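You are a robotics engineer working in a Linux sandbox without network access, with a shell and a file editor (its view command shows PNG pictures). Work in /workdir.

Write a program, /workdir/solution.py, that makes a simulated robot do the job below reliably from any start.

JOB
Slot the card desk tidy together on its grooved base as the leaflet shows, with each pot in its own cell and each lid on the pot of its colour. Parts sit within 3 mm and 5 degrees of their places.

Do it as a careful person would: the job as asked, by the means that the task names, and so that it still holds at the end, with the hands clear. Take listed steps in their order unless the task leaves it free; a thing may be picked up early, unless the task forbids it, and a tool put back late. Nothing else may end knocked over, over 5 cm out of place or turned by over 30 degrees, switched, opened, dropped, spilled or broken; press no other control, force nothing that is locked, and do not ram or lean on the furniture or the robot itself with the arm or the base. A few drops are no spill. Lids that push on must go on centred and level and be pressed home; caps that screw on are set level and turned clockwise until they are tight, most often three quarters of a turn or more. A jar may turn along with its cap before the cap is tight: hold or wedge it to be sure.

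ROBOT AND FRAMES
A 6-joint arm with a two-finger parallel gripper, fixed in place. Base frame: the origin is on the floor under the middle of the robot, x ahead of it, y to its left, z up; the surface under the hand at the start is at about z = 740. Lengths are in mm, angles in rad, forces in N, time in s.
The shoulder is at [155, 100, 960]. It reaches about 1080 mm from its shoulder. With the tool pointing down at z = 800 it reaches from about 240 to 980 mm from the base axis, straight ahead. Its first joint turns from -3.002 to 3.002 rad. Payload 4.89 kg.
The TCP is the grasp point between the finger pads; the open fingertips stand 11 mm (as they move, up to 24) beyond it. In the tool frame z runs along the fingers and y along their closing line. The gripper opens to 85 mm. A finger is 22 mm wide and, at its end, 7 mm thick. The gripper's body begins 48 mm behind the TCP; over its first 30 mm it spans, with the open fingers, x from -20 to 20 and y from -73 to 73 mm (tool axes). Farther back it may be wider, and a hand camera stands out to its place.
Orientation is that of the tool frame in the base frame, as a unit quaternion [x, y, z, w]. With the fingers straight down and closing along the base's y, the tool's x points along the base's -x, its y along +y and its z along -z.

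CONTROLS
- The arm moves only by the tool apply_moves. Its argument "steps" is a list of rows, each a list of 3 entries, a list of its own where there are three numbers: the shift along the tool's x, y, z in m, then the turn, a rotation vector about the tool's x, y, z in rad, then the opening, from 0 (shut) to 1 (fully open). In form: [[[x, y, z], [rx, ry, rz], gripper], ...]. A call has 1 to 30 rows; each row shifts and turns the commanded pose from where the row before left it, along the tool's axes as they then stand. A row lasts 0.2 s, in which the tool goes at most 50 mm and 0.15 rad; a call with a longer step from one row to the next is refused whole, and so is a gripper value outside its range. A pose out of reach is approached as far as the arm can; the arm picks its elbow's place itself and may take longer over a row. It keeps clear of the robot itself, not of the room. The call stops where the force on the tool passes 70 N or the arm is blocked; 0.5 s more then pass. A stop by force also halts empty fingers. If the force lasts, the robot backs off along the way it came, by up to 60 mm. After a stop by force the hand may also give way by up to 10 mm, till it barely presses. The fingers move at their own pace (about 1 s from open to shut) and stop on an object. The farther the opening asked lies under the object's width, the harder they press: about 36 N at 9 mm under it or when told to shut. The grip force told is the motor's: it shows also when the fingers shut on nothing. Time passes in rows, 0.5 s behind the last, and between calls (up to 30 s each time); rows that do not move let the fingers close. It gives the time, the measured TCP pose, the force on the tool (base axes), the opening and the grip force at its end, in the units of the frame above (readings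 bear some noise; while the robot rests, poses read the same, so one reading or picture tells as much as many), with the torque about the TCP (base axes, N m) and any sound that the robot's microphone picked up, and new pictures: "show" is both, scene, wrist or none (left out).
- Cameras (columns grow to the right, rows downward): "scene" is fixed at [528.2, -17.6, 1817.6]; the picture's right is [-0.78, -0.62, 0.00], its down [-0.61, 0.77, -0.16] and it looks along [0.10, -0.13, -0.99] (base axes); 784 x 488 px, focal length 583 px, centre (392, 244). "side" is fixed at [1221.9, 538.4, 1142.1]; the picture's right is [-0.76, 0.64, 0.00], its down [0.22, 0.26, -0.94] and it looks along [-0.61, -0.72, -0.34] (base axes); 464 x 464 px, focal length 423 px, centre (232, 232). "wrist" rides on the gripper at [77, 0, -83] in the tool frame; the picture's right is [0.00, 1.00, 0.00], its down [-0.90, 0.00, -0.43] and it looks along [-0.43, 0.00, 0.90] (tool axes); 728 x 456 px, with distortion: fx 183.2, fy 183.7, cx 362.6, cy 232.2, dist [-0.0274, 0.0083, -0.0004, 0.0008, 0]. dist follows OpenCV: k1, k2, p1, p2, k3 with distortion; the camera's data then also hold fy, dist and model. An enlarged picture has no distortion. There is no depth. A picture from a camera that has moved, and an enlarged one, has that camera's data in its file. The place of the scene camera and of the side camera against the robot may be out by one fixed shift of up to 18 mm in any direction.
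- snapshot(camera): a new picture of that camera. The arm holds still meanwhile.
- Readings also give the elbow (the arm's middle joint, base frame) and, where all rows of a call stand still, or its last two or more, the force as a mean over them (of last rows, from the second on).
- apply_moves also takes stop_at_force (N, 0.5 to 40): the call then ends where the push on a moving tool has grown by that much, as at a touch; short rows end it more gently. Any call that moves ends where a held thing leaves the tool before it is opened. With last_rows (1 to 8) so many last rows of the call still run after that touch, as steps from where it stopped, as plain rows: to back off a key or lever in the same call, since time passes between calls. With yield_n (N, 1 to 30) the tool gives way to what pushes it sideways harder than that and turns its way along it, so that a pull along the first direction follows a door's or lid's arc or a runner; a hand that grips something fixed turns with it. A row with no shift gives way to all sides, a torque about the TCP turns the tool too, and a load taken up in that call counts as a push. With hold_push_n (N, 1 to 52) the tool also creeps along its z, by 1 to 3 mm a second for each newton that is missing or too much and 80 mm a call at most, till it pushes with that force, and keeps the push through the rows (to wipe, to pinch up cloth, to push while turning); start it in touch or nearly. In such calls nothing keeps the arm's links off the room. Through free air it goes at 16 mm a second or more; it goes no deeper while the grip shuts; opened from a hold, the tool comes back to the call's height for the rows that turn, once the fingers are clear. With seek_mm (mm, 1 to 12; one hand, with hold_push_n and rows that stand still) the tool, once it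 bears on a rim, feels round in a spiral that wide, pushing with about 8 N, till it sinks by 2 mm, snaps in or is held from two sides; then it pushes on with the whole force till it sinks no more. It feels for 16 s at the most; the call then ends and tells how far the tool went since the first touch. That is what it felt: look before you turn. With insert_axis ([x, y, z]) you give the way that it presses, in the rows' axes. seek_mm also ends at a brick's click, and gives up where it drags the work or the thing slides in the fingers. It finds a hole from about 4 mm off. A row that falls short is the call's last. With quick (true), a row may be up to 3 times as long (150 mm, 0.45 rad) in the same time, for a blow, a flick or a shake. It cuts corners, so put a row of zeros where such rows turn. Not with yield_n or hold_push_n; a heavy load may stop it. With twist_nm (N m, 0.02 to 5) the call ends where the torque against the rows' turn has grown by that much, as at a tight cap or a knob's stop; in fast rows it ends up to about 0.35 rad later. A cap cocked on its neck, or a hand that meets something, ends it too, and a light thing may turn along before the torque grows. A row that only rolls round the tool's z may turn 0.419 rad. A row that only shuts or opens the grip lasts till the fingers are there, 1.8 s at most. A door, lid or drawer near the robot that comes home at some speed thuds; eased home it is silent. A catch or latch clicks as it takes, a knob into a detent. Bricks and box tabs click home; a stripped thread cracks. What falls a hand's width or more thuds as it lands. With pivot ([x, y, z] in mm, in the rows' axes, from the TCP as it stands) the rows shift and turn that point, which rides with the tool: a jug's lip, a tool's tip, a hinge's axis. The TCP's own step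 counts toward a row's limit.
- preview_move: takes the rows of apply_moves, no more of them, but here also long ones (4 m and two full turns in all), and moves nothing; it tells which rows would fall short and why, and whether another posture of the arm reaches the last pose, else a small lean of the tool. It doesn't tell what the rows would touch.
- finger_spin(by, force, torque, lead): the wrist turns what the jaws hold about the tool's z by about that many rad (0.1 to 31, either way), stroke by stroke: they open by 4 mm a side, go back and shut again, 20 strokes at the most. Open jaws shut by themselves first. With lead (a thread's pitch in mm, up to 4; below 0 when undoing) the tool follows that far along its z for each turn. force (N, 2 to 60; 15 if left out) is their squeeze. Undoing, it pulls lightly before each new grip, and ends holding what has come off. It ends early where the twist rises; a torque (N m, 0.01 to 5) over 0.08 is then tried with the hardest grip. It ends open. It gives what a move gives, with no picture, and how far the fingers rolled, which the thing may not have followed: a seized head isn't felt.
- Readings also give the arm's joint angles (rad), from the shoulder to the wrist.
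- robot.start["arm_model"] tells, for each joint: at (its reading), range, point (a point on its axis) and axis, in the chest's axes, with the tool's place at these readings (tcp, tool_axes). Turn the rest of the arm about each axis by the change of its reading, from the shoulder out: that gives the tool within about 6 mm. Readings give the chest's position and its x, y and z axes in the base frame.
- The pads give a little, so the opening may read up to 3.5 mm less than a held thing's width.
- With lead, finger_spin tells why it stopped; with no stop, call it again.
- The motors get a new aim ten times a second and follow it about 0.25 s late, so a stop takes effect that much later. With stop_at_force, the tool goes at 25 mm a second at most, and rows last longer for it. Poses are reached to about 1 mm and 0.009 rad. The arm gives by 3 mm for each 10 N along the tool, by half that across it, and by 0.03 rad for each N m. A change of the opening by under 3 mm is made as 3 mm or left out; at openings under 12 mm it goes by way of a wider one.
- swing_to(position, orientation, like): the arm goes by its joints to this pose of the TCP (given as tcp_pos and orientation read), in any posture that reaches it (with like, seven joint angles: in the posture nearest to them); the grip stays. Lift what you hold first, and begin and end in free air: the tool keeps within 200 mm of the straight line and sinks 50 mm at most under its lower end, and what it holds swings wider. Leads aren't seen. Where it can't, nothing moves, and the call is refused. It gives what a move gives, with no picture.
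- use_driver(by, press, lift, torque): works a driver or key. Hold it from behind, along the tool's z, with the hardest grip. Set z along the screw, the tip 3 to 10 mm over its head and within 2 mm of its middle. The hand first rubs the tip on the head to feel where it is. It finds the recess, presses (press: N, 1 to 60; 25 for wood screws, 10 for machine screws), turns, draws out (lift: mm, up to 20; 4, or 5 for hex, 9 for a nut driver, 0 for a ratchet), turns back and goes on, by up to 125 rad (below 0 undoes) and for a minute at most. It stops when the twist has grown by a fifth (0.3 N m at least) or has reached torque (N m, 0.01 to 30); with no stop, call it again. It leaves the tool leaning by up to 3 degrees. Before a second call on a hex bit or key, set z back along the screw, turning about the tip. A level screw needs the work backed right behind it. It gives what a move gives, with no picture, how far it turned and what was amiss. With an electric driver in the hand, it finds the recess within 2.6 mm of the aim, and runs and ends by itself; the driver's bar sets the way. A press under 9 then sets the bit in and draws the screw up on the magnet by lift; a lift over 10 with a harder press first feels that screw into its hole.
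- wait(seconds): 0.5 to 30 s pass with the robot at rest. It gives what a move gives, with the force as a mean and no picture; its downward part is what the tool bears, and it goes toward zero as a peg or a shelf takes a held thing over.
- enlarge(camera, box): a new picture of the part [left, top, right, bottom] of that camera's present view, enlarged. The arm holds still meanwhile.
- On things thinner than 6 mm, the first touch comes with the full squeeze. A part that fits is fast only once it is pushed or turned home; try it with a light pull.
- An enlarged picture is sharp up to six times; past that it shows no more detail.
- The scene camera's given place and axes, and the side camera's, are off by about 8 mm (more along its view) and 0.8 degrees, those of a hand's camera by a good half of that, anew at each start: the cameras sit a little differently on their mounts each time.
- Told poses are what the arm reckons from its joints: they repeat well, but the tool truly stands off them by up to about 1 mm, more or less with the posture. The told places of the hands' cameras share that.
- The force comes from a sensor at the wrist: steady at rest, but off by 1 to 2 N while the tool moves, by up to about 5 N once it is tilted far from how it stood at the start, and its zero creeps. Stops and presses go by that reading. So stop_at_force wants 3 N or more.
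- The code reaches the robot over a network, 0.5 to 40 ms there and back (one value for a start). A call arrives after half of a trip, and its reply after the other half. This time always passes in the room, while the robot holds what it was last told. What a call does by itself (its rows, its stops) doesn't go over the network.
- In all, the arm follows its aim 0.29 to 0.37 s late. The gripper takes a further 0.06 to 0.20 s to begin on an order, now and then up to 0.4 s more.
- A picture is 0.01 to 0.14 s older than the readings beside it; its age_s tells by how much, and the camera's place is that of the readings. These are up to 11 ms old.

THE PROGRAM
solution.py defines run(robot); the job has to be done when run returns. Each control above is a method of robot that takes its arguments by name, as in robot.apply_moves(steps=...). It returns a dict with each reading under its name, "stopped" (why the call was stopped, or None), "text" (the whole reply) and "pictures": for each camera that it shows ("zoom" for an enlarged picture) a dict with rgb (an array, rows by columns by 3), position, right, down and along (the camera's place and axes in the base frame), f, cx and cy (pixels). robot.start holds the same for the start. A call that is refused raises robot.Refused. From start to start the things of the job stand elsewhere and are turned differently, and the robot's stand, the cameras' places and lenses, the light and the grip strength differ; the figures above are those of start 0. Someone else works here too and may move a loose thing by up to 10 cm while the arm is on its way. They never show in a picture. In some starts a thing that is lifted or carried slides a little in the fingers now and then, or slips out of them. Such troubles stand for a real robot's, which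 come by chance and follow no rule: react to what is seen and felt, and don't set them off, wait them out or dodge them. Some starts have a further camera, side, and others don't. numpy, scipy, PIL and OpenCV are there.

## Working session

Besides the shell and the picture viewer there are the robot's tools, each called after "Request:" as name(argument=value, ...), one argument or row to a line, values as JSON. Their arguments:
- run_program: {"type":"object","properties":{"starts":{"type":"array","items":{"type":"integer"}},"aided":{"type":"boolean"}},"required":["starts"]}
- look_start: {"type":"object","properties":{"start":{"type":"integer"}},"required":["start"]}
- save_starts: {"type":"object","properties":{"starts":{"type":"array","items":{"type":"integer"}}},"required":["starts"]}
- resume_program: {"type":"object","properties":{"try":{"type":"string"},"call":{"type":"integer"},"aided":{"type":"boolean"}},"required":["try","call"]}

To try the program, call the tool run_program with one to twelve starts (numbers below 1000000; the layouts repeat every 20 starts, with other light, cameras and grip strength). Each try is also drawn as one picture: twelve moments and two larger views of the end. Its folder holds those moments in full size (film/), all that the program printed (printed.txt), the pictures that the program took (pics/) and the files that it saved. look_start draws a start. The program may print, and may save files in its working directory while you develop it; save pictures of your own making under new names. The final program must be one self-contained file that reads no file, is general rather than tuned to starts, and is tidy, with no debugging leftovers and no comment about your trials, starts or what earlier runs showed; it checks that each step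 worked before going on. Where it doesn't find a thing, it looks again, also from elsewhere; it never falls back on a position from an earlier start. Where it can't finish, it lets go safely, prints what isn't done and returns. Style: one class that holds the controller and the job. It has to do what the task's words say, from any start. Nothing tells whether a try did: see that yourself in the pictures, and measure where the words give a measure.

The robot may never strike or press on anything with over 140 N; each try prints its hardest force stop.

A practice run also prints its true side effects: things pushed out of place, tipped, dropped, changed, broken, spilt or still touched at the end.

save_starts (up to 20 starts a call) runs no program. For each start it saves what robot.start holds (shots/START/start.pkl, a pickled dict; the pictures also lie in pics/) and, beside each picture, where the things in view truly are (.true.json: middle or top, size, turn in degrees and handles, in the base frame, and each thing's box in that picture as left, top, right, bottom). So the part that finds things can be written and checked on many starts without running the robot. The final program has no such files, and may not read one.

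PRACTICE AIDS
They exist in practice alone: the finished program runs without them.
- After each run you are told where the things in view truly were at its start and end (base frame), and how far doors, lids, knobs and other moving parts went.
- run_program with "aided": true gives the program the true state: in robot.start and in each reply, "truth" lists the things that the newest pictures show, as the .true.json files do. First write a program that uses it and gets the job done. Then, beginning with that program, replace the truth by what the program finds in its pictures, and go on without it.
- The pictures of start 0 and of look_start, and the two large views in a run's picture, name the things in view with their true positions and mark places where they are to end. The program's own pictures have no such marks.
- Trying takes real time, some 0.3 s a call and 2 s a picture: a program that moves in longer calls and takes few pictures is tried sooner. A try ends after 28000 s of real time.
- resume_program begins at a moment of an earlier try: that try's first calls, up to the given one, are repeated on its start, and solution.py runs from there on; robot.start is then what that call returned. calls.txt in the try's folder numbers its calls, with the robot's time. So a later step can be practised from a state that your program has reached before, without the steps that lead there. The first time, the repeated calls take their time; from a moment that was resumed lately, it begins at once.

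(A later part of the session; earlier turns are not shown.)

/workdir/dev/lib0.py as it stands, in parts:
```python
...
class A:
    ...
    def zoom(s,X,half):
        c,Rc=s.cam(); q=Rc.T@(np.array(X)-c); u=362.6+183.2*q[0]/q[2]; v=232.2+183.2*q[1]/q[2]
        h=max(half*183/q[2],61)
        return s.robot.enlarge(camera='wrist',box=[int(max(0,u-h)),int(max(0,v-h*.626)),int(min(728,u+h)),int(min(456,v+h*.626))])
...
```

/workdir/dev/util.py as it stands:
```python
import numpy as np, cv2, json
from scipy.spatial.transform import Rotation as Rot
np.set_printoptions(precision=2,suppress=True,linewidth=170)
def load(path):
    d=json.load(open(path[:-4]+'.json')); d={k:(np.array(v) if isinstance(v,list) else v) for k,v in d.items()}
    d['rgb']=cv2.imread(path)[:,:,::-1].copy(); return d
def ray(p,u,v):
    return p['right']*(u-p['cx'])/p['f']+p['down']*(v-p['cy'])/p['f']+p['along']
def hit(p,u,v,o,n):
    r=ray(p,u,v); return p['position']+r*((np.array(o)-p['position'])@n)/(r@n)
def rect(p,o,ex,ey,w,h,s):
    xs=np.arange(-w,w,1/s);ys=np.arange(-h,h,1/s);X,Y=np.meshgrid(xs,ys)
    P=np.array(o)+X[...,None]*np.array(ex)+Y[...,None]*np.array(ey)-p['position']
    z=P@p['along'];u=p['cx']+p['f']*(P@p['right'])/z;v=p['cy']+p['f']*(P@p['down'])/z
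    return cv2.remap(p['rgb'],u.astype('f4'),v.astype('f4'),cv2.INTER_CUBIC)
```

View /workdir/pics/a.png

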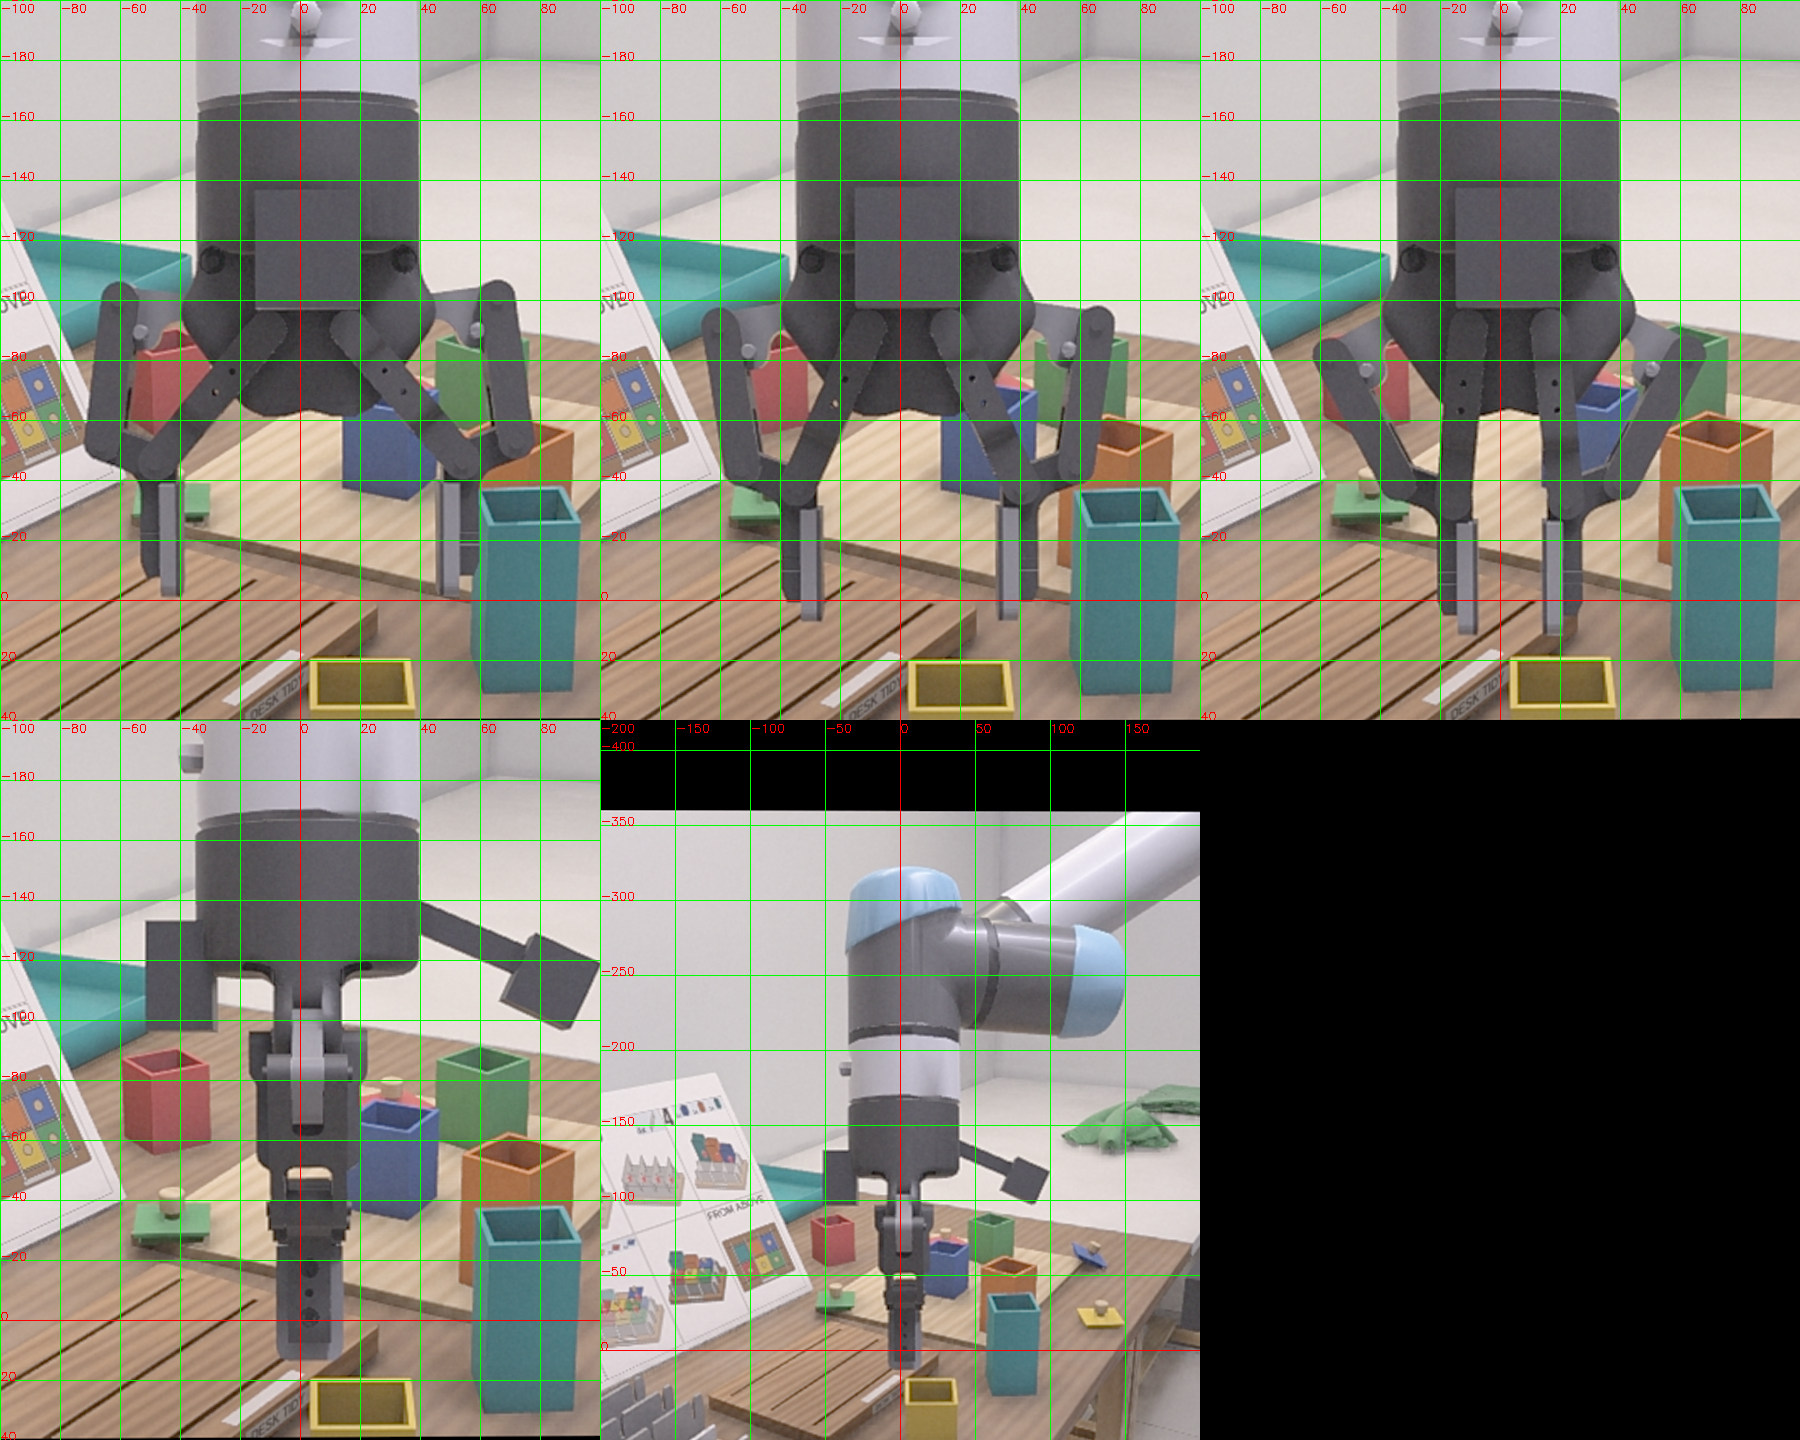

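```bash
cd /workdir
cat > dev/vision.py <<'E'
from types import SimpleNamespace as Record

import cv2
import numpy as np
from scipy.spatial.transform import Rotation

# Heights and sizes, in mm.
TABLE_Z = 740.0
BOARD_Z = 749.0
BASE_Z = 758.0
PITCH = 50.0
CARD = 3.0
GROOVE_LENGTH, GROOVE_WIDTH, GROOVE_DEPTH = 178.4, 4.2, 10.0
RACK_PITCH = 34.0
POT = 45.0
UP = np.array([0.0, 0.0, 1.0])


# ---------------------------------------------------------------- geometry

def pose(position=(0, 0, 0), turn=(0, 0, 0)):
    """A 4x4 pose from a position and a rotation vector or matrix."""
    T = np.eye(4)
    turn = np.asarray(turn, float)
    T[:3, :3] = turn if turn.ndim == 2 else cv2.Rodrigues(turn)[0]
    T[:3, 3] = position
    return T


def flat(x, y, z, yaw):
    return pose((x, y, z), (0, 0, yaw))


def inverse(T):
    return pose(-T[:3, :3].T @ T[:3, 3], T[:3, :3].T)


def apply(T, points):
    return np.asarray(points, float) @ T[:3, :3].T + T[:3, 3]


def twist(T):
    """Position and rotation vector of a pose, as six numbers."""
    return np.concatenate([T[:3, 3], Rotation.from_matrix(T[:3, :3]).as_rotvec()])


def nudged(T, step):
    return T @ pose(step[:3], step[3:])


def shifted(T, offset):
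    return pose(offset) @ T


def heading(T):
    return np.arctan2(T[1, 0], T[0, 0])


def wrap(angle, period=2 * np.pi):
    return (angle + period / 2) % period - period / 2


def unit(v):
    return v / np.maximum(np.linalg.norm(v, axis=-1, keepdims=True), 1e-9)


def box(x, y, z):
    """A box from its three spans, as (pose of its middle, half sizes)."""
    spans = np.sort(np.array([x, y, z], float))
    return pose(spans.mean(1)), (spans[:, 1] - spans[:, 0]) / 2


def placed(T, boxes):
    return [(T @ middle, half) for middle, half in boxes]


def hidden(eye, points, boxes, shrink=0.25):
    """Which points a box hides from the eye."""
    out = np.zeros(len(points), bool)
    for middle, half in boxes:
        back = inverse(middle)
        start = apply(back, points)
        way = apply(back, eye) - start
        way[np.abs(way) < 1e-9] = 1e-9
        low, high = (shrink - half - start) / way, (half - shrink - start) / way
        enter, leave = np.minimum(low, high).max(1), np.maximum(low, high).min(1)
        out |= (enter < leave) & (leave > 0) & (enter < 1)
    return out


# ---------------------------------------------------------------- edge models

def edge_model(edges, boxes, spacing):
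    """Points along edges given as (start, end, face normal, face normal, bright side)."""
    rows = []
    for start, end, first, second, bright in edges:
        start, end = np.array(start, float), np.array(end, float)
        length = np.linalg.norm(end - start)
        count = max(2, int(length / spacing))
        margin = min(1.0, length / 3) / length
        for t in np.linspace(margin, 1 - margin, count):
            rows.append([start + t * (end - start), unit(end - start), first, second, bright])
    points, along, first, second, bright = np.array(rows, float).transpose(1, 0, 2)
    return Record(points=points, along=along, first=first, second=second, bright=bright, boxes=boxes)


def ring(x, y, z, face, lit=0, inward=False):
    """The four edges of a level rectangle; lit is 1 where its inside is the brighter side."""
    corners = np.array([(x[0], y[0], z), (x[1], y[0], z), (x[1], y[1], z), (x[0], y[1], z)], float)
    edges = []
    for start, end in zip(corners, np.roll(corners, -1, 0)):
        out = np.cross(unit(end - start), UP)
        edges.append((start, end, face, -out if inward else out, -lit * out))
    return edges


def base_model():
    """The grooved base: origin in the middle of its top, the label on the -y side."""
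    edges = ring((-30, 30), (-70, -62), 0, UP, lit=1)
    for y in (-PITCH, 0, PITCH):
        edges += ring((-GROOVE_LENGTH / 2, GROOVE_LENGTH / 2),
                      (y - GROOVE_WIDTH / 2, y + GROOVE_WIDTH / 2), 0, UP, lit=-1)
    return edge_model(edges, [box((-100, 100), (-73, 73), (-18, 0))], 3.0)


def wall_model(length, height, slots, slots_up):
    """A slotted wall: origin in the middle of its lower edge, x along it."""
    gap, depth, wide, high = 1.9, 21.0, 2.3, 4.5
    ends = [-length / 2] + [s + side * gap for s in slots for side in (-1, 1)] + [length / 2]
    level = (lambda d: height - d) if slots_up else (lambda d: d)
    outline, span = [(-length / 2, level(height))], (-CARD / 2, CARD / 2)
    boxes = [box((-length / 2, length / 2), span, (level(height), level(depth)))]
    for left, right in zip(ends[::2], ends[1::2]):
        outline += [(left, level(depth))] * (left != ends[0])
        outline += [(left, level(high)), (left + wide, level(0)), (right - wide, level(0)), (right, level(high))]
        outline += [(right, level(depth))] * (right != ends[-1])
        boxes += [box((left, right), span, (level(depth + 1), level(high))),
                  box((left + wide, right - wide), span, (level(high + 1), level(0)))]
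    outline = np.array(outline + [(length / 2, level(height))])
    corners = np.insert(outline, 1, 0.0, axis=1)
    across = np.array([0.0, 1.0, 0.0])
    normals = np.cross(unit(np.roll(corners, -1, 0) - corners), across) * (1 if slots_up else -1)
    edges = []
    for i, corner in enumerate(corners):
        edges.append((corner - across * CARD / 2, corner + across * CARD / 2, normals[i - 1], normals[i], 0 * UP))
        for face in (across, -across):
            edges.append((corner + face * CARD / 2, corners[(i + 1) % len(corners)] + face * CARD / 2,
                          face, normals[i], 0 * UP))
    return edge_model(edges, boxes, 2.5)


def pot_model(height):
    """An open square pot: origin in the middle of its underside."""
    outer, inner = POT / 2, POT / 2 - CARD
    edges = ring((-outer, outer), (-outer, outer), height, UP)
    edges += ring((-inner, inner), (-inner, inner), height, UP, lit=-1)
    edges += ring((-outer, outer), (-outer, outer), 0, -UP)
    boxes = [box((-outer, outer), (-outer, outer), (0, CARD))]
    for side in (-1, 1):
        boxes += [box((side * inner, side * outer), (-outer, outer), (0, height)),
                  box((-outer, outer), (side * inner, side * outer), (0, height))]
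        for other in (-1, 1):
            edges.append(((side * outer, other * outer, 0), (side * outer, other * outer, height),
                          (side, 0, 0), (0, other, 0), 0 * UP))
    return edge_model(edges, boxes, 2.5)


# ---------------------------------------------------------------- pictures

def project(view, points):
    local = apply(inverse(view.pose), points)
    return view.f * local[..., :2] / np.maximum(local[..., 2:], 1.0) + view.centre


def inside(view, pixels, margin=3):
    size = np.array(view.image.shape[1::-1])
    return ((pixels > margin) & (pixels < size - 1 - margin)).all(-1)


def sample(image, pixels):
    grid = pixels.reshape(len(pixels), -1, 2).astype(np.float32)
    values = cv2.remap(image, grid, None, cv2.INTER_LINEAR, borderMode=cv2.BORDER_REPLICATE)
    return values.reshape(pixels.shape[:-1] + image.shape[2:])


def make_view(picture, mount=np.eye(4), hand=()):
    """A picture without distortion, with its camera's pose corrected by mount."""
    axes = np.column_stack([picture["right"], picture["down"], picture["along"]])
    told = pose(picture["position"], Rotation.from_matrix(axes).as_matrix())
    image = cv2.GaussianBlur(picture["rgb"].astype(np.float32), (0, 0), 0.8)
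    centre = np.array([picture["cx"], picture["cy"]]) - 0.5
    return Record(image=image, told=told, pose=told @ mount, f=picture["f"], centre=centre, hand=list(hand))


def visible_edges(view, model, T, others=()):
    """Indices of the model's edge points that the view shows."""
    eye = view.pose[:3, 3]
    sight = unit(apply(inverse(T), eye) - model.points)
    facing = np.maximum((sight * model.first).sum(1), (sight * model.second).sum(1)) > 0.01
    crosswise = np.abs((sight * model.along).sum(1)) < 0.97
    points = apply(T, model.points)
    chosen = np.flatnonzero(facing & crosswise & inside(view, project(view, points)))
    return chosen[~hidden(eye, points[chosen], placed(T, model.boxes) + view.hand + list(others))]


def edge_frames(view, model, T, chosen):
    """Pixels of edge points, the edges' normals there, and the bright side (or 0)."""
    points = model.points[chosen]
    pixels = project(view, apply(T, points))
    along = unit(project(view, apply(T, points + model.along[chosen])) - pixels)
    normal = along[:, ::-1] * (1, -1)
    bright = project(view, apply(T, points + model.bright[chosen])) - pixels
    return pixels, normal, np.sign((bright * normal).sum(1).round(6))


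def edge_strength(profile, bright):
    """How sharply colour profiles change, relative to their brightness."""
    change = (profile[..., 2:, :] - profile[..., :-2, :]) / 2
    strength = np.linalg.norm(change, axis=-1) / np.sqrt(profile[..., 1:-1, :].mean(-1) + 25)
    return strength * (change.sum(-1) * bright[..., None] >= 0)


def match_edges(view, model, T, chosen, reach):
    """For each edge point the best edge in the picture within reach pixels."""
    pixels, normal, bright = edge_frames(view, model, T, chosen)
    steps = np.arange(-int(reach) - 3, int(reach) + 4)
    along = normal[:, ::-1] * (1, -1)
    grid = (pixels[:, None, None] + steps[:, None, None] * normal[:, None, None]
            + np.array([-2, 0, 2])[:, None] * along[:, None, None])
    strength = edge_strength(sample(view.image, grid).mean(2), bright)
    before, here, after = strength[:, :-2], strength[:, 1:-1], strength[:, 2:]
    steps = steps[2:-2]
    merit = np.sqrt(np.minimum(here, 2.0)) * np.exp(-(steps / reach) ** 2)
    merit *= (here >= before) & (here > after) & (here > 0.22)
    rows, best = np.arange(len(pixels)), merit.argmax(1)
    before, here, after = before[rows, best], here[rows, best], after[rows, best]
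    offset = steps[best] + 0.5 * (after - before) / np.maximum(2 * here - before - after, 1e-6)
    found = merit[rows, best] > 0
    return Record(view=view, points=model.points[chosen][found], normal=normal[found],
                  pixels=(pixels + offset[:, None] * normal)[found], asked=len(chosen))


def misses(match, T):
    """Distances in pixels between a match's edges and the model's at pose T."""
    return ((project(match.view, apply(T, match.points)) - match.pixels) * match.normal).sum(1)


def solve(residuals, sigma, scale, rounds=4):
    """Robust least squares for parameters that are expected to be zero within sigma."""
    sigma = np.asarray(sigma, float)
    x = np.zeros(len(sigma))
    for _ in range(rounds):
        r = residuals(x * sigma)
        J = np.column_stack([(residuals((x + 1e-3 * e) * sigma) - r) / 1e-3 for e in np.eye(len(x))])
        weight = 1 / (1 + (r / scale) ** 2) ** 2 / max(scale, 1.0) ** 2 / 4
        x -= np.linalg.solve(J.T @ (J * weight[:, None]) + np.eye(len(x)), J.T @ (r * weight) + x)
    return x * sigma


def fit(views, model, guess, sigma, others=(), reaches=(8, 4, 3, 2), start=None):
    """The pose, within about sigma of guess, at which the model's edges lie on the pictures'."""
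    T = guess if start is None else start
    matches = []
    for reach in reaches:
        shown = [(view, visible_edges(view, model, T, others)) for view in views]
        matches = [match_edges(view, model, T, chosen, reach) for view, chosen in shown if len(chosen)]
        if sum(len(m.points) for m in matches) < 8:
            return Record(pose=T, support=0.0, count=0, matches=[])
        now = twist(inverse(guess) @ T)
        r = np.concatenate([misses(m, T) for m in matches])
        J = np.column_stack([(np.concatenate([misses(m, nudged(guess, now + step)) for m in matches]) - r) / 1e-4
                             for step in 1e-4 * np.eye(6)])
        change = np.zeros(6)
        for scale in (reach, reach / 2, reach / 3, reach / 3):
            weight = 1 / (1 + ((r + J @ change) / scale) ** 2) ** 2 / 2
            prior = np.diag(1 / np.asarray(sigma, float) ** 2)
            change = -np.linalg.solve(J.T @ (J * weight[:, None]) + prior, J.T @ (r * weight) + prior @ now)
        T = nudged(guess, now + change)
    count = int(sum((np.abs(misses(m, T)) < 1.2).sum() for m in matches))
    return Record(pose=T, support=count / sum(m.asked for m in matches), count=count, matches=matches)
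E
cat > dev/t_cal.py <<'E'
import sys,glob;sys.path.insert(0,'dev')
from util import load
from vision import *
def draw(view,model,T,others=(),im=None,col=(0,255,0)):
    if im is None: im=np.clip(255*(view.image/255)**0.8,0,255).astype('u1').copy()
    ch=visible_edges(view,model,T,others)
    for p in project(view,apply(T,model.points[ch])): cv2.circle(im,(int(p[0]*16),int(p[1]*16)),14,col,-1,cv2.LINE_AA,4)
    return im
if __name__=='__main__':
    fs=sorted(glob.glob('runs/006_start1/pics/*zoom.png'))[5:17]
    M=base_model();B=flat(482,-495,758,np.radians(176))
    mount=pose((0,0,-10))
    views=[make_view(load(f),mount) for f in fs]
    F=[]
    for v in views:
        r=fit([v],M,B,[8,8,8,.02,.02,.02],reaches=(30,20,12,8,4,3,2));F.append(r)
        print(round(r.support,2),r.count,twist(inverse(B)@r.pose)*[1,1,1,57.3,57.3,57.3],np.std(misses(r.matches[0],r.pose)),np.median(np.abs(misses(r.matches[0],r.pose))))
    f0=[v.f for v in views]
    for usef in (1e-6,0.05):
      for ns in (1e-3,0.5):
        def res(x):
            out=[]
            for k,r in enumerate(F):
                m=r.matches[0];m.view.pose=shifted(m.view.told@nudged(mount,x[:6]),x[13+3*k:16+3*k]);m.view.f=f0[k]*(1+x[12])
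                out.append(misses(m,nudged(B,x[6:12])))
            return np.concatenate(out)
        sg=[10,10,10,.02,.02,.02,5,5,5,.01,.01,.03,usef]+[ns]*3*len(F)
        x=solve(res,sg,30,8)
        print('cam',twist(nudged(mount,x[:6]))*[1,1,1,57.3,57.3,57.3],'base',x[6:12]*[1,1,1,57.3,57.3,57.3],'f',x[12],'med',np.median(np.abs(res(x))))
        if ns>.1: print(x[13:].reshape(-1,3).T)
E
python3 dev/t_cal.py
```

```text
0.88 357 [-3.48 -1.21 -0.02  0.33  0.32 -0.48] 0.8221162393067071 0.2269242521106531
0.89 355 [-3.43 -1.06 -1.8   0.29  0.45 -0.44] 0.8307553448763603 0.1694249680598676
0.95 382 [-1.53 -2.44  0.58  0.63  0.07 -0.42] 0.5805363517911831 0.3108570461089273
0.9 369 [ 1.07 -2.34 -0.57  0.14  0.08 -0.46] 0.6818966772768456 0.2662219808876463
0.88 361 [-3.47 -0.95  1.03  0.23  0.21 -0.43] 0.7970675589301096 0.3255474110644328
0.89 355 [-3.83  1.63 -1.74  0.5   0.15 -0.48] 0.7840261605644985 0.4835405047245667
0.89 366 [-2.16  3.63 -1.81  0.48  0.09 -0.46] 0.9712714926472924 0.46707626929100454
0.86 351 [-1.9   3.04 -1.55 -0.09  0.12 -0.48] 0.9519853274394748 0.3256041850205583
0.89 356 [ 0.76  4.14 -1.82  0.43  0.05 -0.43] 0.7833681191632549 0.4882222197349062
0.88 358 [ 2.63  1.95  0.06  0.25  0.05 -0.42] 0.8637779665891373 0.254063419270972
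0.89 357 [ 3.    1.75 -0.44  0.13  0.01 -0.45] 0.9262298475862165 0.14471860062570988
0.83 341 [-2.22  2.97 -1.22  0.24  0.12 -0.44] 1.075122275759032 0.3247253788928353
cam [ -1.7   -2.2  -12.03   0.1    0.07  -0.14] base [-0.36  0.49 -0.44  0.01  0.01 -0.28] f -4.38963131641577e-12 med 0.524751718240964
cam [ -1.67  -2.19 -12.04   0.11   0.07  -0.14] base [-0.36  0.48 -0.43  0.01  0.01 -0.28] f -4.4104890090026666e-12 med 0.5236866617741509
[[-0.   -0.   -0.   -0.    0.    0.   -0.    0.    0.    0.    0.   -0.  ]
 [-0.01  0.01 -0.01 -0.01  0.02  0.   -0.02  0.01  0.02  0.   -0.   -0.01]
 [-0.    0.   -0.01 -0.   -0.    0.    0.01  0.   -0.   -0.    0.    0.  ]]
cam [ -1.7   -2.18 -11.36   0.11   0.07  -0.14] base [-0.36  0.48 -0.37  0.01  0.01 -0.28] f -0.003047396558137211 med 0.5345082283222948
cam [ -1.68  -2.17 -11.37   0.11   0.07  -0.14] base [-0.36  0.48 -0.36  0.01  0.01 -0.28] f -0.0030762746033152146 med 0.5332989656407576
[[-0.   -0.   -0.   -0.    0.    0.   -0.    0.    0.    0.    0.   -0.  ]
 [-0.01  0.01 -0.01 -0.01  0.02  0.   -0.02  0.01  0.02  0.   -0.   -0.01]
 [-0.    0.   -0.01 -0.   -0.    0.    0.01  0.   -0.   -0.   -0.    0.  ]]
```

```bash
cd /workdir; python3 - <<'E'
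import re
s=open('dev/vision.py').read()
old=s[s.index('def solve('):s.index('def fit(')]
new='''def solve(residuals, sigma, scales=(20, 8, 3, 1, 1, 1)):
    """Robust least squares for parameters that are expected to be zero within sigma."""
    sigma = np.asarray(sigma, float)
    x = np.zeros(len(sigma))
    for scale in scales:
        r = residuals(x * sigma)
        J = np.column_stack([(residuals((x + 1e-3 * e) * sigma) - r) / 1e-3 for e in np.eye(len(x))])
        weight = 1 / (1 + (r / scale) ** 2) ** 2 / 2
        x -= np.linalg.solve(J.T @ (J * weight[:, None]) + np.eye(len(x)), J.T @ (r * weight) + x)
    return x * sigma


'''
open('dev/vision.py','w').write(s.replace(old,new))
s=open('dev/t_cal.py').read()
s=s.replace('solve(res,sg,30,8)','solve(res,sg)')
s+='''
    # residual per edge, in mm outward
    for k,r in enumerate(F):
        m=r.matches[0];m.view.pose=m.view.told@mount;m.view.f=f0[k];e=misses(m,r.pose)
        out=[]
        for name,sel,d in [(f'y{y}',np.abs(m.points[:,1]-y)<.01,(0,1,0)) for y in (-70,-62,-52.1,-47.9,-2.1,2.1,47.9,52.1)]+[(f'x{x}',np.abs(m.points[:,0]-x)<.01,(1,0,0)) for x in (-89.2,89.2,-30,30)]:
            g=misses(m,r.pose@pose(d))-e
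            out.append(np.median(-(e/np.where(abs(g)<1e-6,1,g))[sel]) if sel.any() else np.nan)
        print(np.array(out), round(m.view.f))
    cv2.imwrite('pics/a.png',np.vstack([np.hstack([draw(views[k],M,F[k].pose)[:450] for k in kk]) for kk in ((0,6),(8,11))])[:,:,::-1])
'''
open('dev/t_cal.py','w').write(s)
E
python3 dev/t_cal.py | tail -n +13
```

```text
cam [ -1.85  -2.23 -11.1    0.1    0.1   -0.43] base [-0.52  0.43 -0.59 -0.02  0.08 -0.02] f 1.1225527553640157e-09 med 0.3576515412711796
cam [ -1.64  -2.12 -11.71   0.12   0.06  -0.2 ] base [-0.45  0.45 -0.14  0.19  0.09 -0.24] f 3.283289153476235e-10 med 0.3445592137860036
[[ 0.04 -0.22  0.    0.02  0.01  0.08 -0.06 -0.03  0.07  0.08  0.11 -0.11]
 [-0.11  0.01  0.14  0.1   0.1   0.07 -0.12 -0.05  0.3  -0.06 -0.12 -0.24]
 [-0.34  0.1  -0.33 -0.3  -0.4   0.69  0.69 -0.07  0.79 -0.5  -0.41  0.09]]
cam [ -1.85  -2.25 -11.9    0.09   0.1   -0.43] base [-0.5   0.43 -0.62 -0.02  0.07 -0.02] f 0.003201623214422142 med 0.35540281196919454
cam [ -1.65  -2.23 -12.4    0.1    0.07  -0.21] base [-0.44  0.45 -0.15  0.19  0.09 -0.24] f 0.002753458243469873 med 0.341045870778655
[[ 0.02 -0.24  0.04  0.02 -0.04  0.1  -0.06 -0.03  0.04  0.08  0.18 -0.11]
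 [-0.1   0.01  0.19  0.09  0.11  0.05 -0.11 -0.05  0.28 -0.06 -0.11 -0.29]
 [-0.33  0.13 -0.44 -0.3  -0.34  0.63  0.67 -0.12  0.75 -0.47 -0.14 -0.05]]
[ 0.76  1.15  0.06 -0.1   0.12 -0.14  0.08 -0.04  1.74 -0.06 -0.06  0.22] 670
[ 0.81  1.15  0.03 -0.04  0.1  -0.12  0.1  -0.05  1.34 -0.08  0.22  0.59] 670
[ 0.12  0.64  0.03 -0.28  0.28 -0.1  -0.04  0.05  1.98 -0.03  0.06  0.53] 508
[ 0.56  0.92  0.05 -0.14  0.15 -0.14 -0.06  0.08  0.78 -0.38  0.02  0.4 ] 670
[ 0.67  1.13  0.06 -0.15  0.12 -0.23  0.19 -0.09  2.09 -0.03 -0.38  0.01] 771
[ 0.51  0.94  0.08 -0.34  0.26 -0.16  0.24 -0.13  0.07 -0.07 -0.96  0.02] 562
[ 0.93  1.28  0.09 -0.18  0.28 -0.17  0.3  -0.15  0.09 -0.09 -0.4   0.35] 664
[ 0.97  1.25  0.04 -0.06  0.24 -0.17  0.16 -0.1   0.68 -0.47 -0.11  0.12] 562
[ 0.53  0.93  0.08 -0.34  0.16 -0.23  0.26 -0.12  0.02 -0.03 -0.03  0.82] 566
[ 0.84  1.19  0.04 -0.09  0.1  -0.09  0.14 -0.1   0.32 -0.99 -0.08  0.33] 665
[ 0.92  1.24 -0.   -0.02  0.09 -0.08  0.02 -0.03  0.19 -0.98 -0.31 -0.03] 1036
[ 0.99  1.28  0.03 -0.05  0.31 -0.12  0.18 -0.14  0.86 -0.15  0.09  0.53] 484
```

View /workdir/pics/a.png

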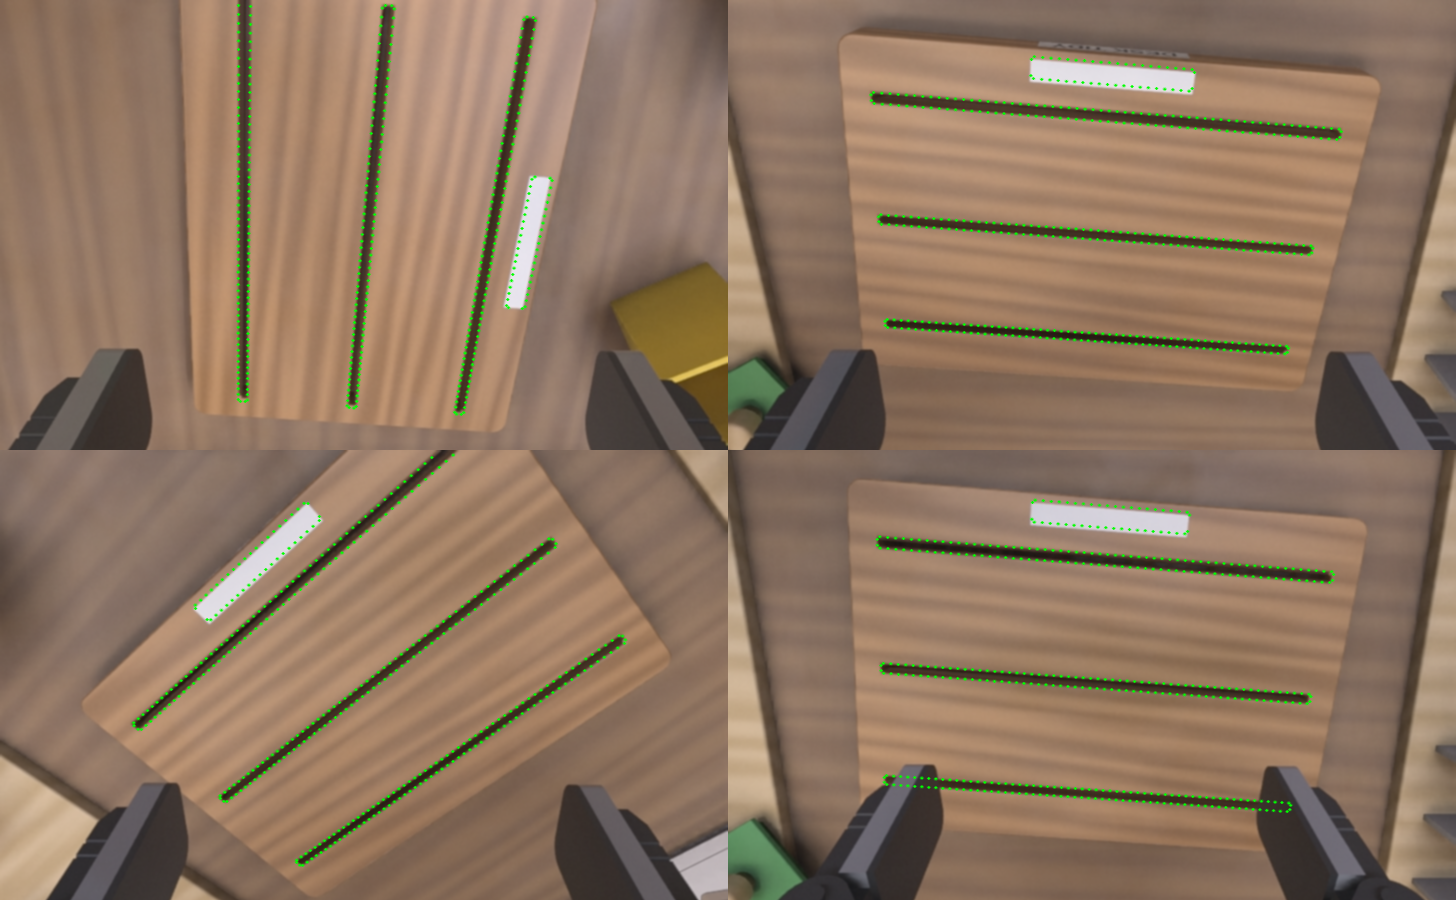

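```bash
cd /workdir; sed -i 's/178.4, 4.2, 10.0/178.0, 4.0, 10.0/; s/(-70, -62), 0, UP, lit=1/(-69, -61), 0, UP, lit=1/' dev/vision.py; sed -i 's/(-70,-62,-52.1,-47.9,-2.1,2.1,47.9,52.1)/(-69,-61,-52,-48,-2,2,48,52)/; s/(-89.2,89.2,-30,30)/(-89,89,-30,30)/' dev/t_cal.py; python3 dev/t_cal.py; python3 - <<'E'
import sys,glob;sys.path.insert(0,'dev')
from util import load
from vision import *
from t_cal import draw
mount=pose((-1.75,-2.15,-11.5),np.radians([.11,.08,-.3]))
# pot, lid, walls
out=[]
v=make_view(load('runs/003_start1/pics/047_zoom.png'),mount)
M=pot_model(58);T=flat(534,-354,740,np.radians(28))
r=fit([v],M,T,[3,3,3,.05,.05,.05],reaches=(16,8,4,3,2));print(r.support,r.count,twist(inverse(T)@r.pose)*[1,1,1,57.3,57.3,57.3],np.median(abs(misses(r.matches[0],r.pose))))
out.append(draw(v,M,r.pose))
L=wall_model(176,52,(-75,-25,25,75),True);S=wall_model(126,42,(-50,0,50),False)
Ts=[(L,flat(722,-595+34*i,749,0)) for i in range(3)]+[(S,flat(722,-595+34*i,749,0)) for i in range(3,7)]
rails=[b for m,T in Ts for b in placed(T,[box((-60,60),(2,7),(0,12)),box((-60,60),(-2,-7),(0,12))])]
for f in ('038','042','033'):
    v=make_view(load(f'runs/003_start1/pics/{f}_zoom.png'),mount);im=None
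    for k,(M,T) in enumerate(Ts):
        o=rails+[b for j,(m,t) in enumerate(Ts) if j!=k for b in placed(t,m.boxes)]
        r=fit([v],M,T,[1,1,1,.03,.005,.01],o,reaches=(6,4,3,2));print(f,k,round(r.support,2),r.count,twist(inverse(T)@r.pose)*[1,1,1,57.3,57.3,57.3])
        im=draw(v,M,r.pose,o,im)
    out.append(im)
cv2.imwrite('pics/a.png',np.vstack([np.hstack(out[:2]),np.hstack(out[2:])])[:,:,::-1])
E
```

```text
0.98 399 [-3.31 -1.2   0.04  0.22  0.3  -0.47] 0.40676183797197274 0.10904179710464056
0.99 397 [-3.29 -1.05 -1.7   0.21  0.44 -0.44] 0.3005883366624049 0.13262316934689636
0.96 386 [-1.09 -2.81 -0.67 -0.4   0.27 -0.53] 0.49184336213027935 0.1554659765968635
0.98 400 [ 1.27 -2.52 -1.39 -0.51  0.12 -0.48] 0.48642344833511225 0.1422877202317645
0.98 401 [-3.27 -0.95  1.16  0.21  0.22 -0.42] 0.4492613169636509 0.11404393446191596
0.98 393 [-3.47  1.44 -1.03  0.14  0.22 -0.45] 0.3811398624195905 0.21659466903145058
0.99 407 [-2.13  3.45 -1.37  0.35  0.13 -0.44] 0.3624018728153338 0.1955626865083342
0.96 393 [-1.99  3.06 -1.52 -0.11  0.1  -0.47] 0.32836583402212693 0.11817624885095539
0.99 396 [ 0.6   3.91 -1.28  0.31  0.06 -0.42] 0.3463574846208127 0.2068471172835496
0.98 399 [ 2.63  1.94  0.19  0.17  0.07 -0.41] 0.33330742225591353 0.07506860191820326
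0.99 397 [ 2.85  1.75 -0.38  0.11  0.04 -0.44] 0.28471173198852384 0.14165817128530822
0.93 383 [-2.09  2.98 -1.01 -0.01  0.15 -0.44] 0.37317341487299344 0.15246660572763693
cam [ -1.91  -2.25 -10.96   0.1    0.11  -0.47] base [-0.42  0.44 -0.63 -0.2   0.09  0.03] f 1.325224911257626e-09 med 0.2414572168789784
cam [ -1.56  -2.01 -11.32   0.16   0.04  -0.2 ] base [-0.4   0.44 -0.37 -0.02  0.08 -0.24] f 3.4021369495034706e-10 med 0.16560898874552227
[[ 0.06 -0.14  0.04  0.04  0.06  0.06 -0.1  -0.02  0.02  0.08 -0.02 -0.09]
 [-0.06  0.05  0.    0.06  0.15  0.04 -0.11 -0.02  0.25 -0.05 -0.16 -0.15]
 [-0.27  0.14 -0.2  -0.15 -0.4   0.43  0.57  0.02  0.54 -0.48 -0.3   0.1 ]]
cam [ -1.9   -2.3  -11.73   0.09   0.11  -0.46] base [-0.4   0.44 -0.64 -0.18  0.08  0.02] f 0.00312589282553408 med 0.23741537143862473
cam [ -1.56  -2.11 -11.94   0.14   0.04  -0.21] base [-0.38  0.44 -0.39 -0.01  0.08 -0.24] f 0.0025095529002852014 med 0.16693838341214506
[[ 0.05 -0.15  0.07  0.03 -0.    0.09 -0.11 -0.02 -0.01  0.08  0.07 -0.1 ]
 [-0.06  0.06  0.05  0.05  0.16  0.03 -0.1  -0.03  0.23 -0.04 -0.15 -0.19]
 [-0.24  0.17 -0.28 -0.14 -0.34  0.37  0.56 -0.04  0.48 -0.46 -0.04 -0.04]]
[-0.2   0.17 -0.    0.02  0.03 -0.05 -0.02  0.02  1.43 -0.03 -0.13  0.12] 670
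[-0.15  0.16 -0.05  0.06 -0.   -0.04 -0.02  0.02  1.01 -0.07  0.14  0.41] 670
[-0.51 -0.07  0.08 -0.03  0.05 -0.1  -0.05  0.28  0.67 -0.09 -0.28  0.16] 508
[-0.28  0.02  0.02  0.02  0.02 -0.09 -0.08  0.3   0.2  -0.25 -0.16  0.22] 670
[-0.28  0.16  0.01  0.    0.03 -0.11  0.05 -0.03  1.9   0.04 -0.49 -0.04] 771
[-0.28  0.09  0.12 -0.1   0.1  -0.1   0.09 -0.06  0.17 -0.23 -0.75 -0.09] 562
[-0.01  0.34  0.02 -0.05  0.12 -0.11  0.13 -0.1   0.05 -0.06 -0.37  0.27] 664
[-0.01  0.25 -0.05  0.02  0.1  -0.1   0.03 -0.03  0.58 -0.24 -0.02  0.2 ] 562
[-0.27  0.1   0.15 -0.09  0.08 -0.1   0.1  -0.06  0.05 -0.11 -0.01  0.66] 566
[-0.1   0.24 -0.02  0.03  0.   -0.    0.02 -0.02  0.22 -0.94 -0.16  0.2 ] 665
[-0.05  0.27 -0.09  0.07 -0.01  0.01 -0.08  0.05  0.12 -0.64 -0.19  0.11] 1036
[ 0.01  0.3  -0.07  0.02  0.12 -0.09  0.05 -0.05  0.69 -0.17  0.05  0.36] 484
0.9746835443037974 231 [ 0.06 -0.37 -0.25 -0.07 -0.39  0.46] 0.1745804337483904
038 0 0.93 283 [ 0.25 -0.53 -0.51 -0.05 -0.06  0.06]
038 1 0.95 289 [ 0.2  -0.65 -0.41 -0.27 -0.03  0.04]
038 2 0.94 309 [ 0.17 -0.57 -0.44 -0.2  -0.02  0.04]
038 3 0.99 109 [ 0.07 -0.47 -0.28 -0.24  0.01  0.03]
038 4 0.0 0 [0. 0. 0. 0. 0. 0.]
038 5 0.0 0 [0. 0. 0. 0. 0. 0.]
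038 6 0.0 0 [0. 0. 0. 0. 0. 0.]
042 0 0.91 281 [ 0.25 -0.58 -0.35 -0.13 -0.06  0.02]
042 1 0.91 275 [ 0.15 -0.51 -0.21 -0.11 -0.08  0.03]
042 2 0.82 244 [-0.04 -0.33 -0.1   0.07 -0.05  0.04]
042 3 0.88 140 [-0.24  1.13  0.17  2.1  -0.04  0.13]
042 4 0.9 164 [ 0.04 -0.23  0.05  0.25  0.    0.11]
042 5 0.94 174 [ 0.06 -0.2   0.03  0.26 -0.    0.11]
042 6 0.86 163 [ 0.01 -0.07  0.09  0.51 -0.05  0.08]
033 0 0.0 0 [0. 0. 0. 0. 0. 0.]
033 1 0.0 0 [0. 0. 0. 0. 0. 0.]
033 2 0.84 51 [ 0.28 -0.49 -0.12  0.05 -0.   -0.01]
033 3 1.0 114 [ 0.15 -0.52  0.07 -1.36 -0.01 -0.03]
033 4 1.0 114 [ 0.13 -0.55  0.03 -1.34 -0.01 -0.02]
033 5 1.0 116 [ 0.1  -0.75 -0.1  -1.18 -0.01 -0.02]
033 6 0.91 160 [ 0.08 -0.82 -0.12 -1.25 -0.01  0.01]
```

View /workdir/pics/a.png

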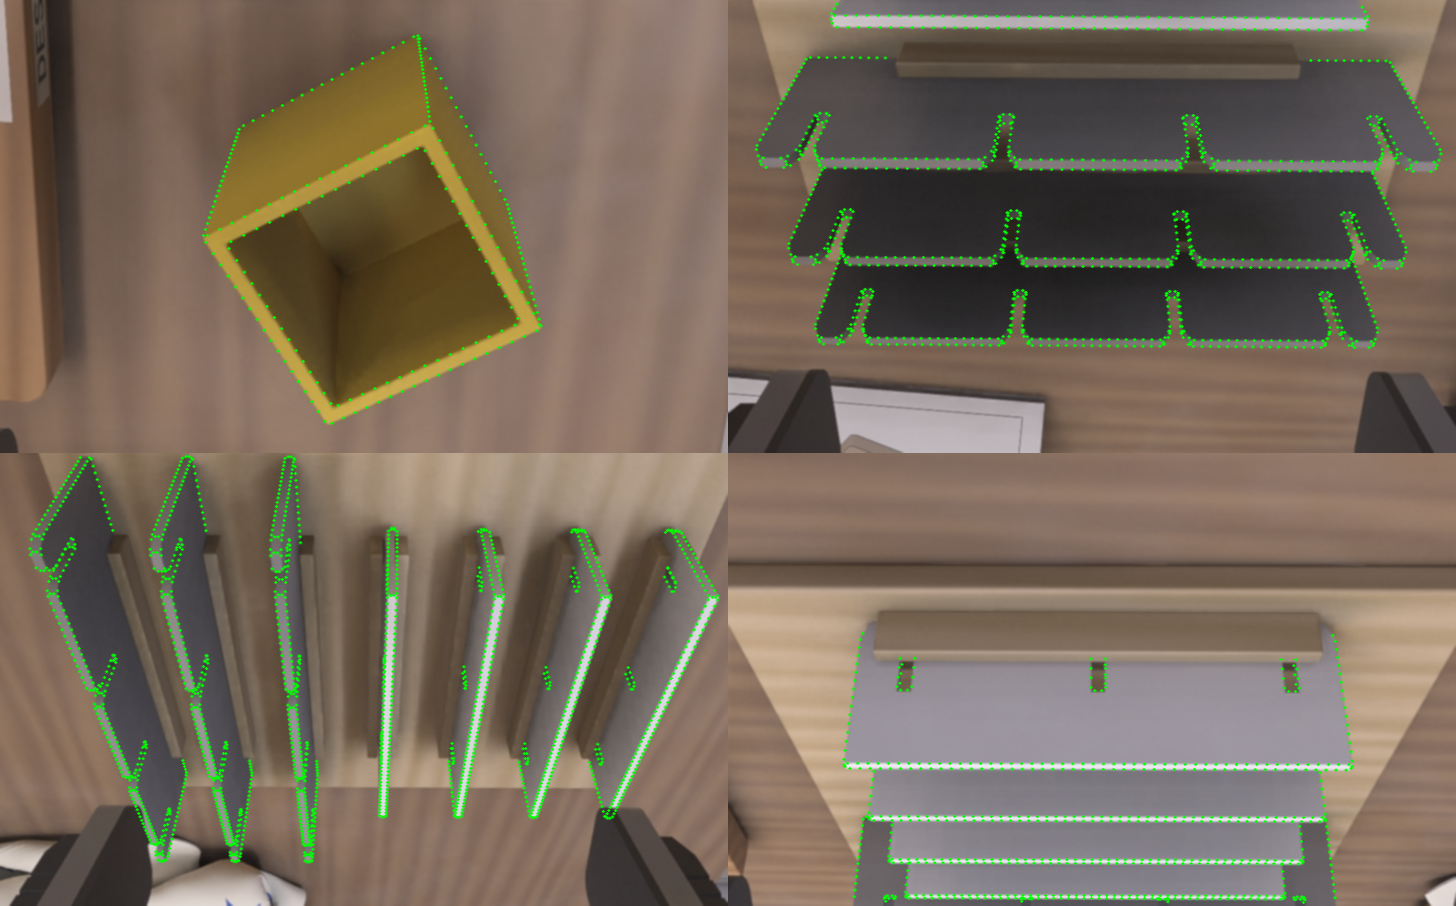

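```bash
cd /workdir
cat > dev/probe.py <<'E'

import pickle
np.set_printoptions(precision=2,suppress=True,linewidth=160)
CAM=pose((77,0,-83),np.array([[0,1,0],[-.9023,0,-.431],[-.431,0,.9023]]).T)
def downp(p,yaw,pitch=0.0):
    c,s=np.cos(yaw),np.sin(yaw)
    return pose(p,np.array([[c,s,0],[s,-c,0],[0,0,-1.0]]))@pose(turn=(0,pitch,0))
def D(x): return x*[1,1,1,57.3,57.3,57.3]
class A:
    def __init__(s,robot):
        s.robot=robot; s.g=robot.start['finger_gap']/85; s.g=min(s.g,1); s.take(robot.start); s.aim=s.T.copy(); s.mount=pose((-1.6,-2.05,-11.3),np.radians([.15,.05,-.22]))
    def take(s,r):
        s.r=r; s.T=pose(r['tcp_pos'],Rotation.from_quat(r['orientation']).as_matrix()); return r
    def go(s,T,step=45,g=None,tag='',still=0,**k):
        if g is not None: s.g=g
        R=s.aim[:3,:3];rv=Rotation.from_matrix(R.T@T[:3,:3]).as_rotvec(); d=T[:3,3]-s.aim[:3,3]
        n=max(1,int(np.ceil(max(np.linalg.norm(d)/step,np.linalg.norm(rv)/.14))))
        rows=[]
        for i in range(n):
            rows.append([(R.T@d/n/1000).tolist(),(rv/n).tolist(),s.g]); R=R@Rotation.from_rotvec(rv/n).as_matrix()
        rows+=[[[0,0,0],[0,0,0],s.g]]*still
        for i in range(0,len(rows),30):
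            r=s.take(s.robot.apply_moves(steps=rows[i:i+30],**k))
            if r['stopped']:break
        s.aim=s.T.copy() if r['stopped'] else T.copy()
        print(tag,'at',s.T[:3,3],'err',s.T[:3,3]-T[:3,3],np.degrees(Rotation.from_matrix(s.T[:3,:3]@T[:3,:3].T).as_rotvec()),r['stopped'] or '','F',r['force'],r['ft_torque'],'gap',r['finger_gap'],r['grip_force'],'t',r['clock'])
        return r
    def grip(s,g): return s.go(s.aim,g=g,tag='grip')
    def zoom(s,X,half):
        q=apply(inverse(s.T@CAM@s.mount),X); u=362.6+183.2*q[0]/q[2]; v=232.2+183.2*q[1]/q[2]
        h=max(half*183/q[2],61)
        r=s.robot.enlarge(camera='wrist',box=[int(max(0,u-h)),int(max(0,v-h*.626)),int(min(728,u+h)),int(min(456,v+h*.626))])
        return make_view(r['pictures']['zoom'],s.mount)
    def ext(s,X,half,cam='side'):
        p=s.robot.start['pictures'][cam];q=np.array(X)-p['position'];z=q@p['along'];u=p['cx']+p['f']*(q@p['right'])/z;w=p['cy']+p['f']*(q@p['down'])/z;k=half*p['f']/z
        H,W=p['rgb'].shape[:2]
        s.robot.enlarge(camera=cam,box=np.clip([u-k,w-k*H/W,u+k,w+k*H/W],0,[W,H,W,H]).astype(int).tolist())
    def settle(s,want,local,axis,tol=0.2):
        # bring tool-fixed point `local` to `want` across `axis`
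        for i in range(8):
            e=(want-apply(s.T,local))@axis
            if abs(e)<tol: break
            s.go(shifted(s.aim,axis*e),tag=f' settle {e:.2f}',still=1)
E
cat dev/vision.py dev/probe.py > solution.py; cat >> solution.py <<'E'
def run(robot):
    a=A(robot);pi=np.pi
    B=flat(482.4,-495.45,757.7,np.radians(176-.24))
    L=wall_model(176,52,(-75,-25,25,75),True);BM=base_model()
    for k in range(3):
        W=flat(722.2,-527.4-34*k,749,0)
        G=downp(apply(W,(-50,0,52+5)),pi)
        a.go(shifted(G,(0,0,130)),g=.25);a.go(shifted(G,(0,0,30)));a.go(G,step=10)
        if k==0: a.zoom(apply(W,(-60,0,40)),60)
        a.grip(0)
        H=inverse(a.T)@W
        a.go(shifted(G,(0,0,20)),step=10,tag='lift');a.go(shifted(G,(0,0,120)))
        v=a.zoom(apply(a.T@H,(-70,0,40)),45)
        r=fit([v],L,a.T@H,[2,.5,2,.005,.03,.005]);print('inhand',r.support,r.count,D(twist(inverse(a.T@H)@r.pose)));H=inverse(a.T)@r.pose
        goal=B@pose((0,50-50*k,0),(0,0,pi))
        tilt=np.radians([0,2.5,2.5][k])
        low=pose((-88+(0,2,2)[k],0,0))@pose(turn=(0,-tilt,0))@pose((88,0,0))
        G=goal@low@inverse(H)
        a.go(shifted(G,(0,0,100)));a.go(shifted(G,(0,0,4)),step=25,still=2)
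        v=a.zoom(apply(goal,(-60,0,10)),90)
        r=fit([v],BM,B,[2,2,1,.003,.003,.02],placed(a.T@H,L.boxes));print('base',r.support,r.count,D(twist(inverse(B)@r.pose)))
        goal=r.pose@pose((0,50-50*k,0),(0,0,pi))
        a.settle(apply(goal,(-88,0,0)),apply(H,(-88,0,0)),goal[:3,1])
        print('wall in goal',D(twist(inverse(goal)@a.T@H)))
        r=a.go(shifted(a.aim,(0,0,-10)),step=2,stop_at_force=4,tag='down');print(r['text'][:300] if r['stopped'] else '')
        print('wall in goal',D(twist(inverse(goal)@a.T@H)))
        if (inverse(goal)@a.T@H@[-88,0,0,1])[2]>-3:
            r=a.go(a.aim,still=3,hold_push_n=8,seek_mm=3,tag='seek');print(r['text']);a.aim=a.T.copy()
            print('wall in goal',D(twist(inverse(goal)@a.T@H)))
        a.go(shifted(goal@inverse(H),(0,0,-6)),step=2,stop_at_force=6,tag='level')
        print('wall in goal',D(twist(inverse(goal)@a.T@H)))
        r=a.go(shifted(a.aim,(0,0,-8)),step=2,stop_at_force=5,tag='home');print(r['text'][:400] if k==0 else '')
        print('wall in goal',D(twist(inverse(goal)@a.T@H)))
        a.grip(0.2);a.go(shifted(a.aim,(0,0,40)),step=10);a.go(shifted(a.aim,(0,0,80)))
        v=a.zoom(apply(B,(0,0,20)),130)
        for j in range(k+1):
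            T=B@pose((0,50-50*j,-10));r=fit([v],L,T,[1.5,.5,1,.06,.01,.006],placed(B,BM.boxes));print('placed',j,round(r.support,2),D(twist(inverse(T)@r.pose)))
    a.ext(apply(B,(0,0,20)),130)
E
```

```text
(no output)
```

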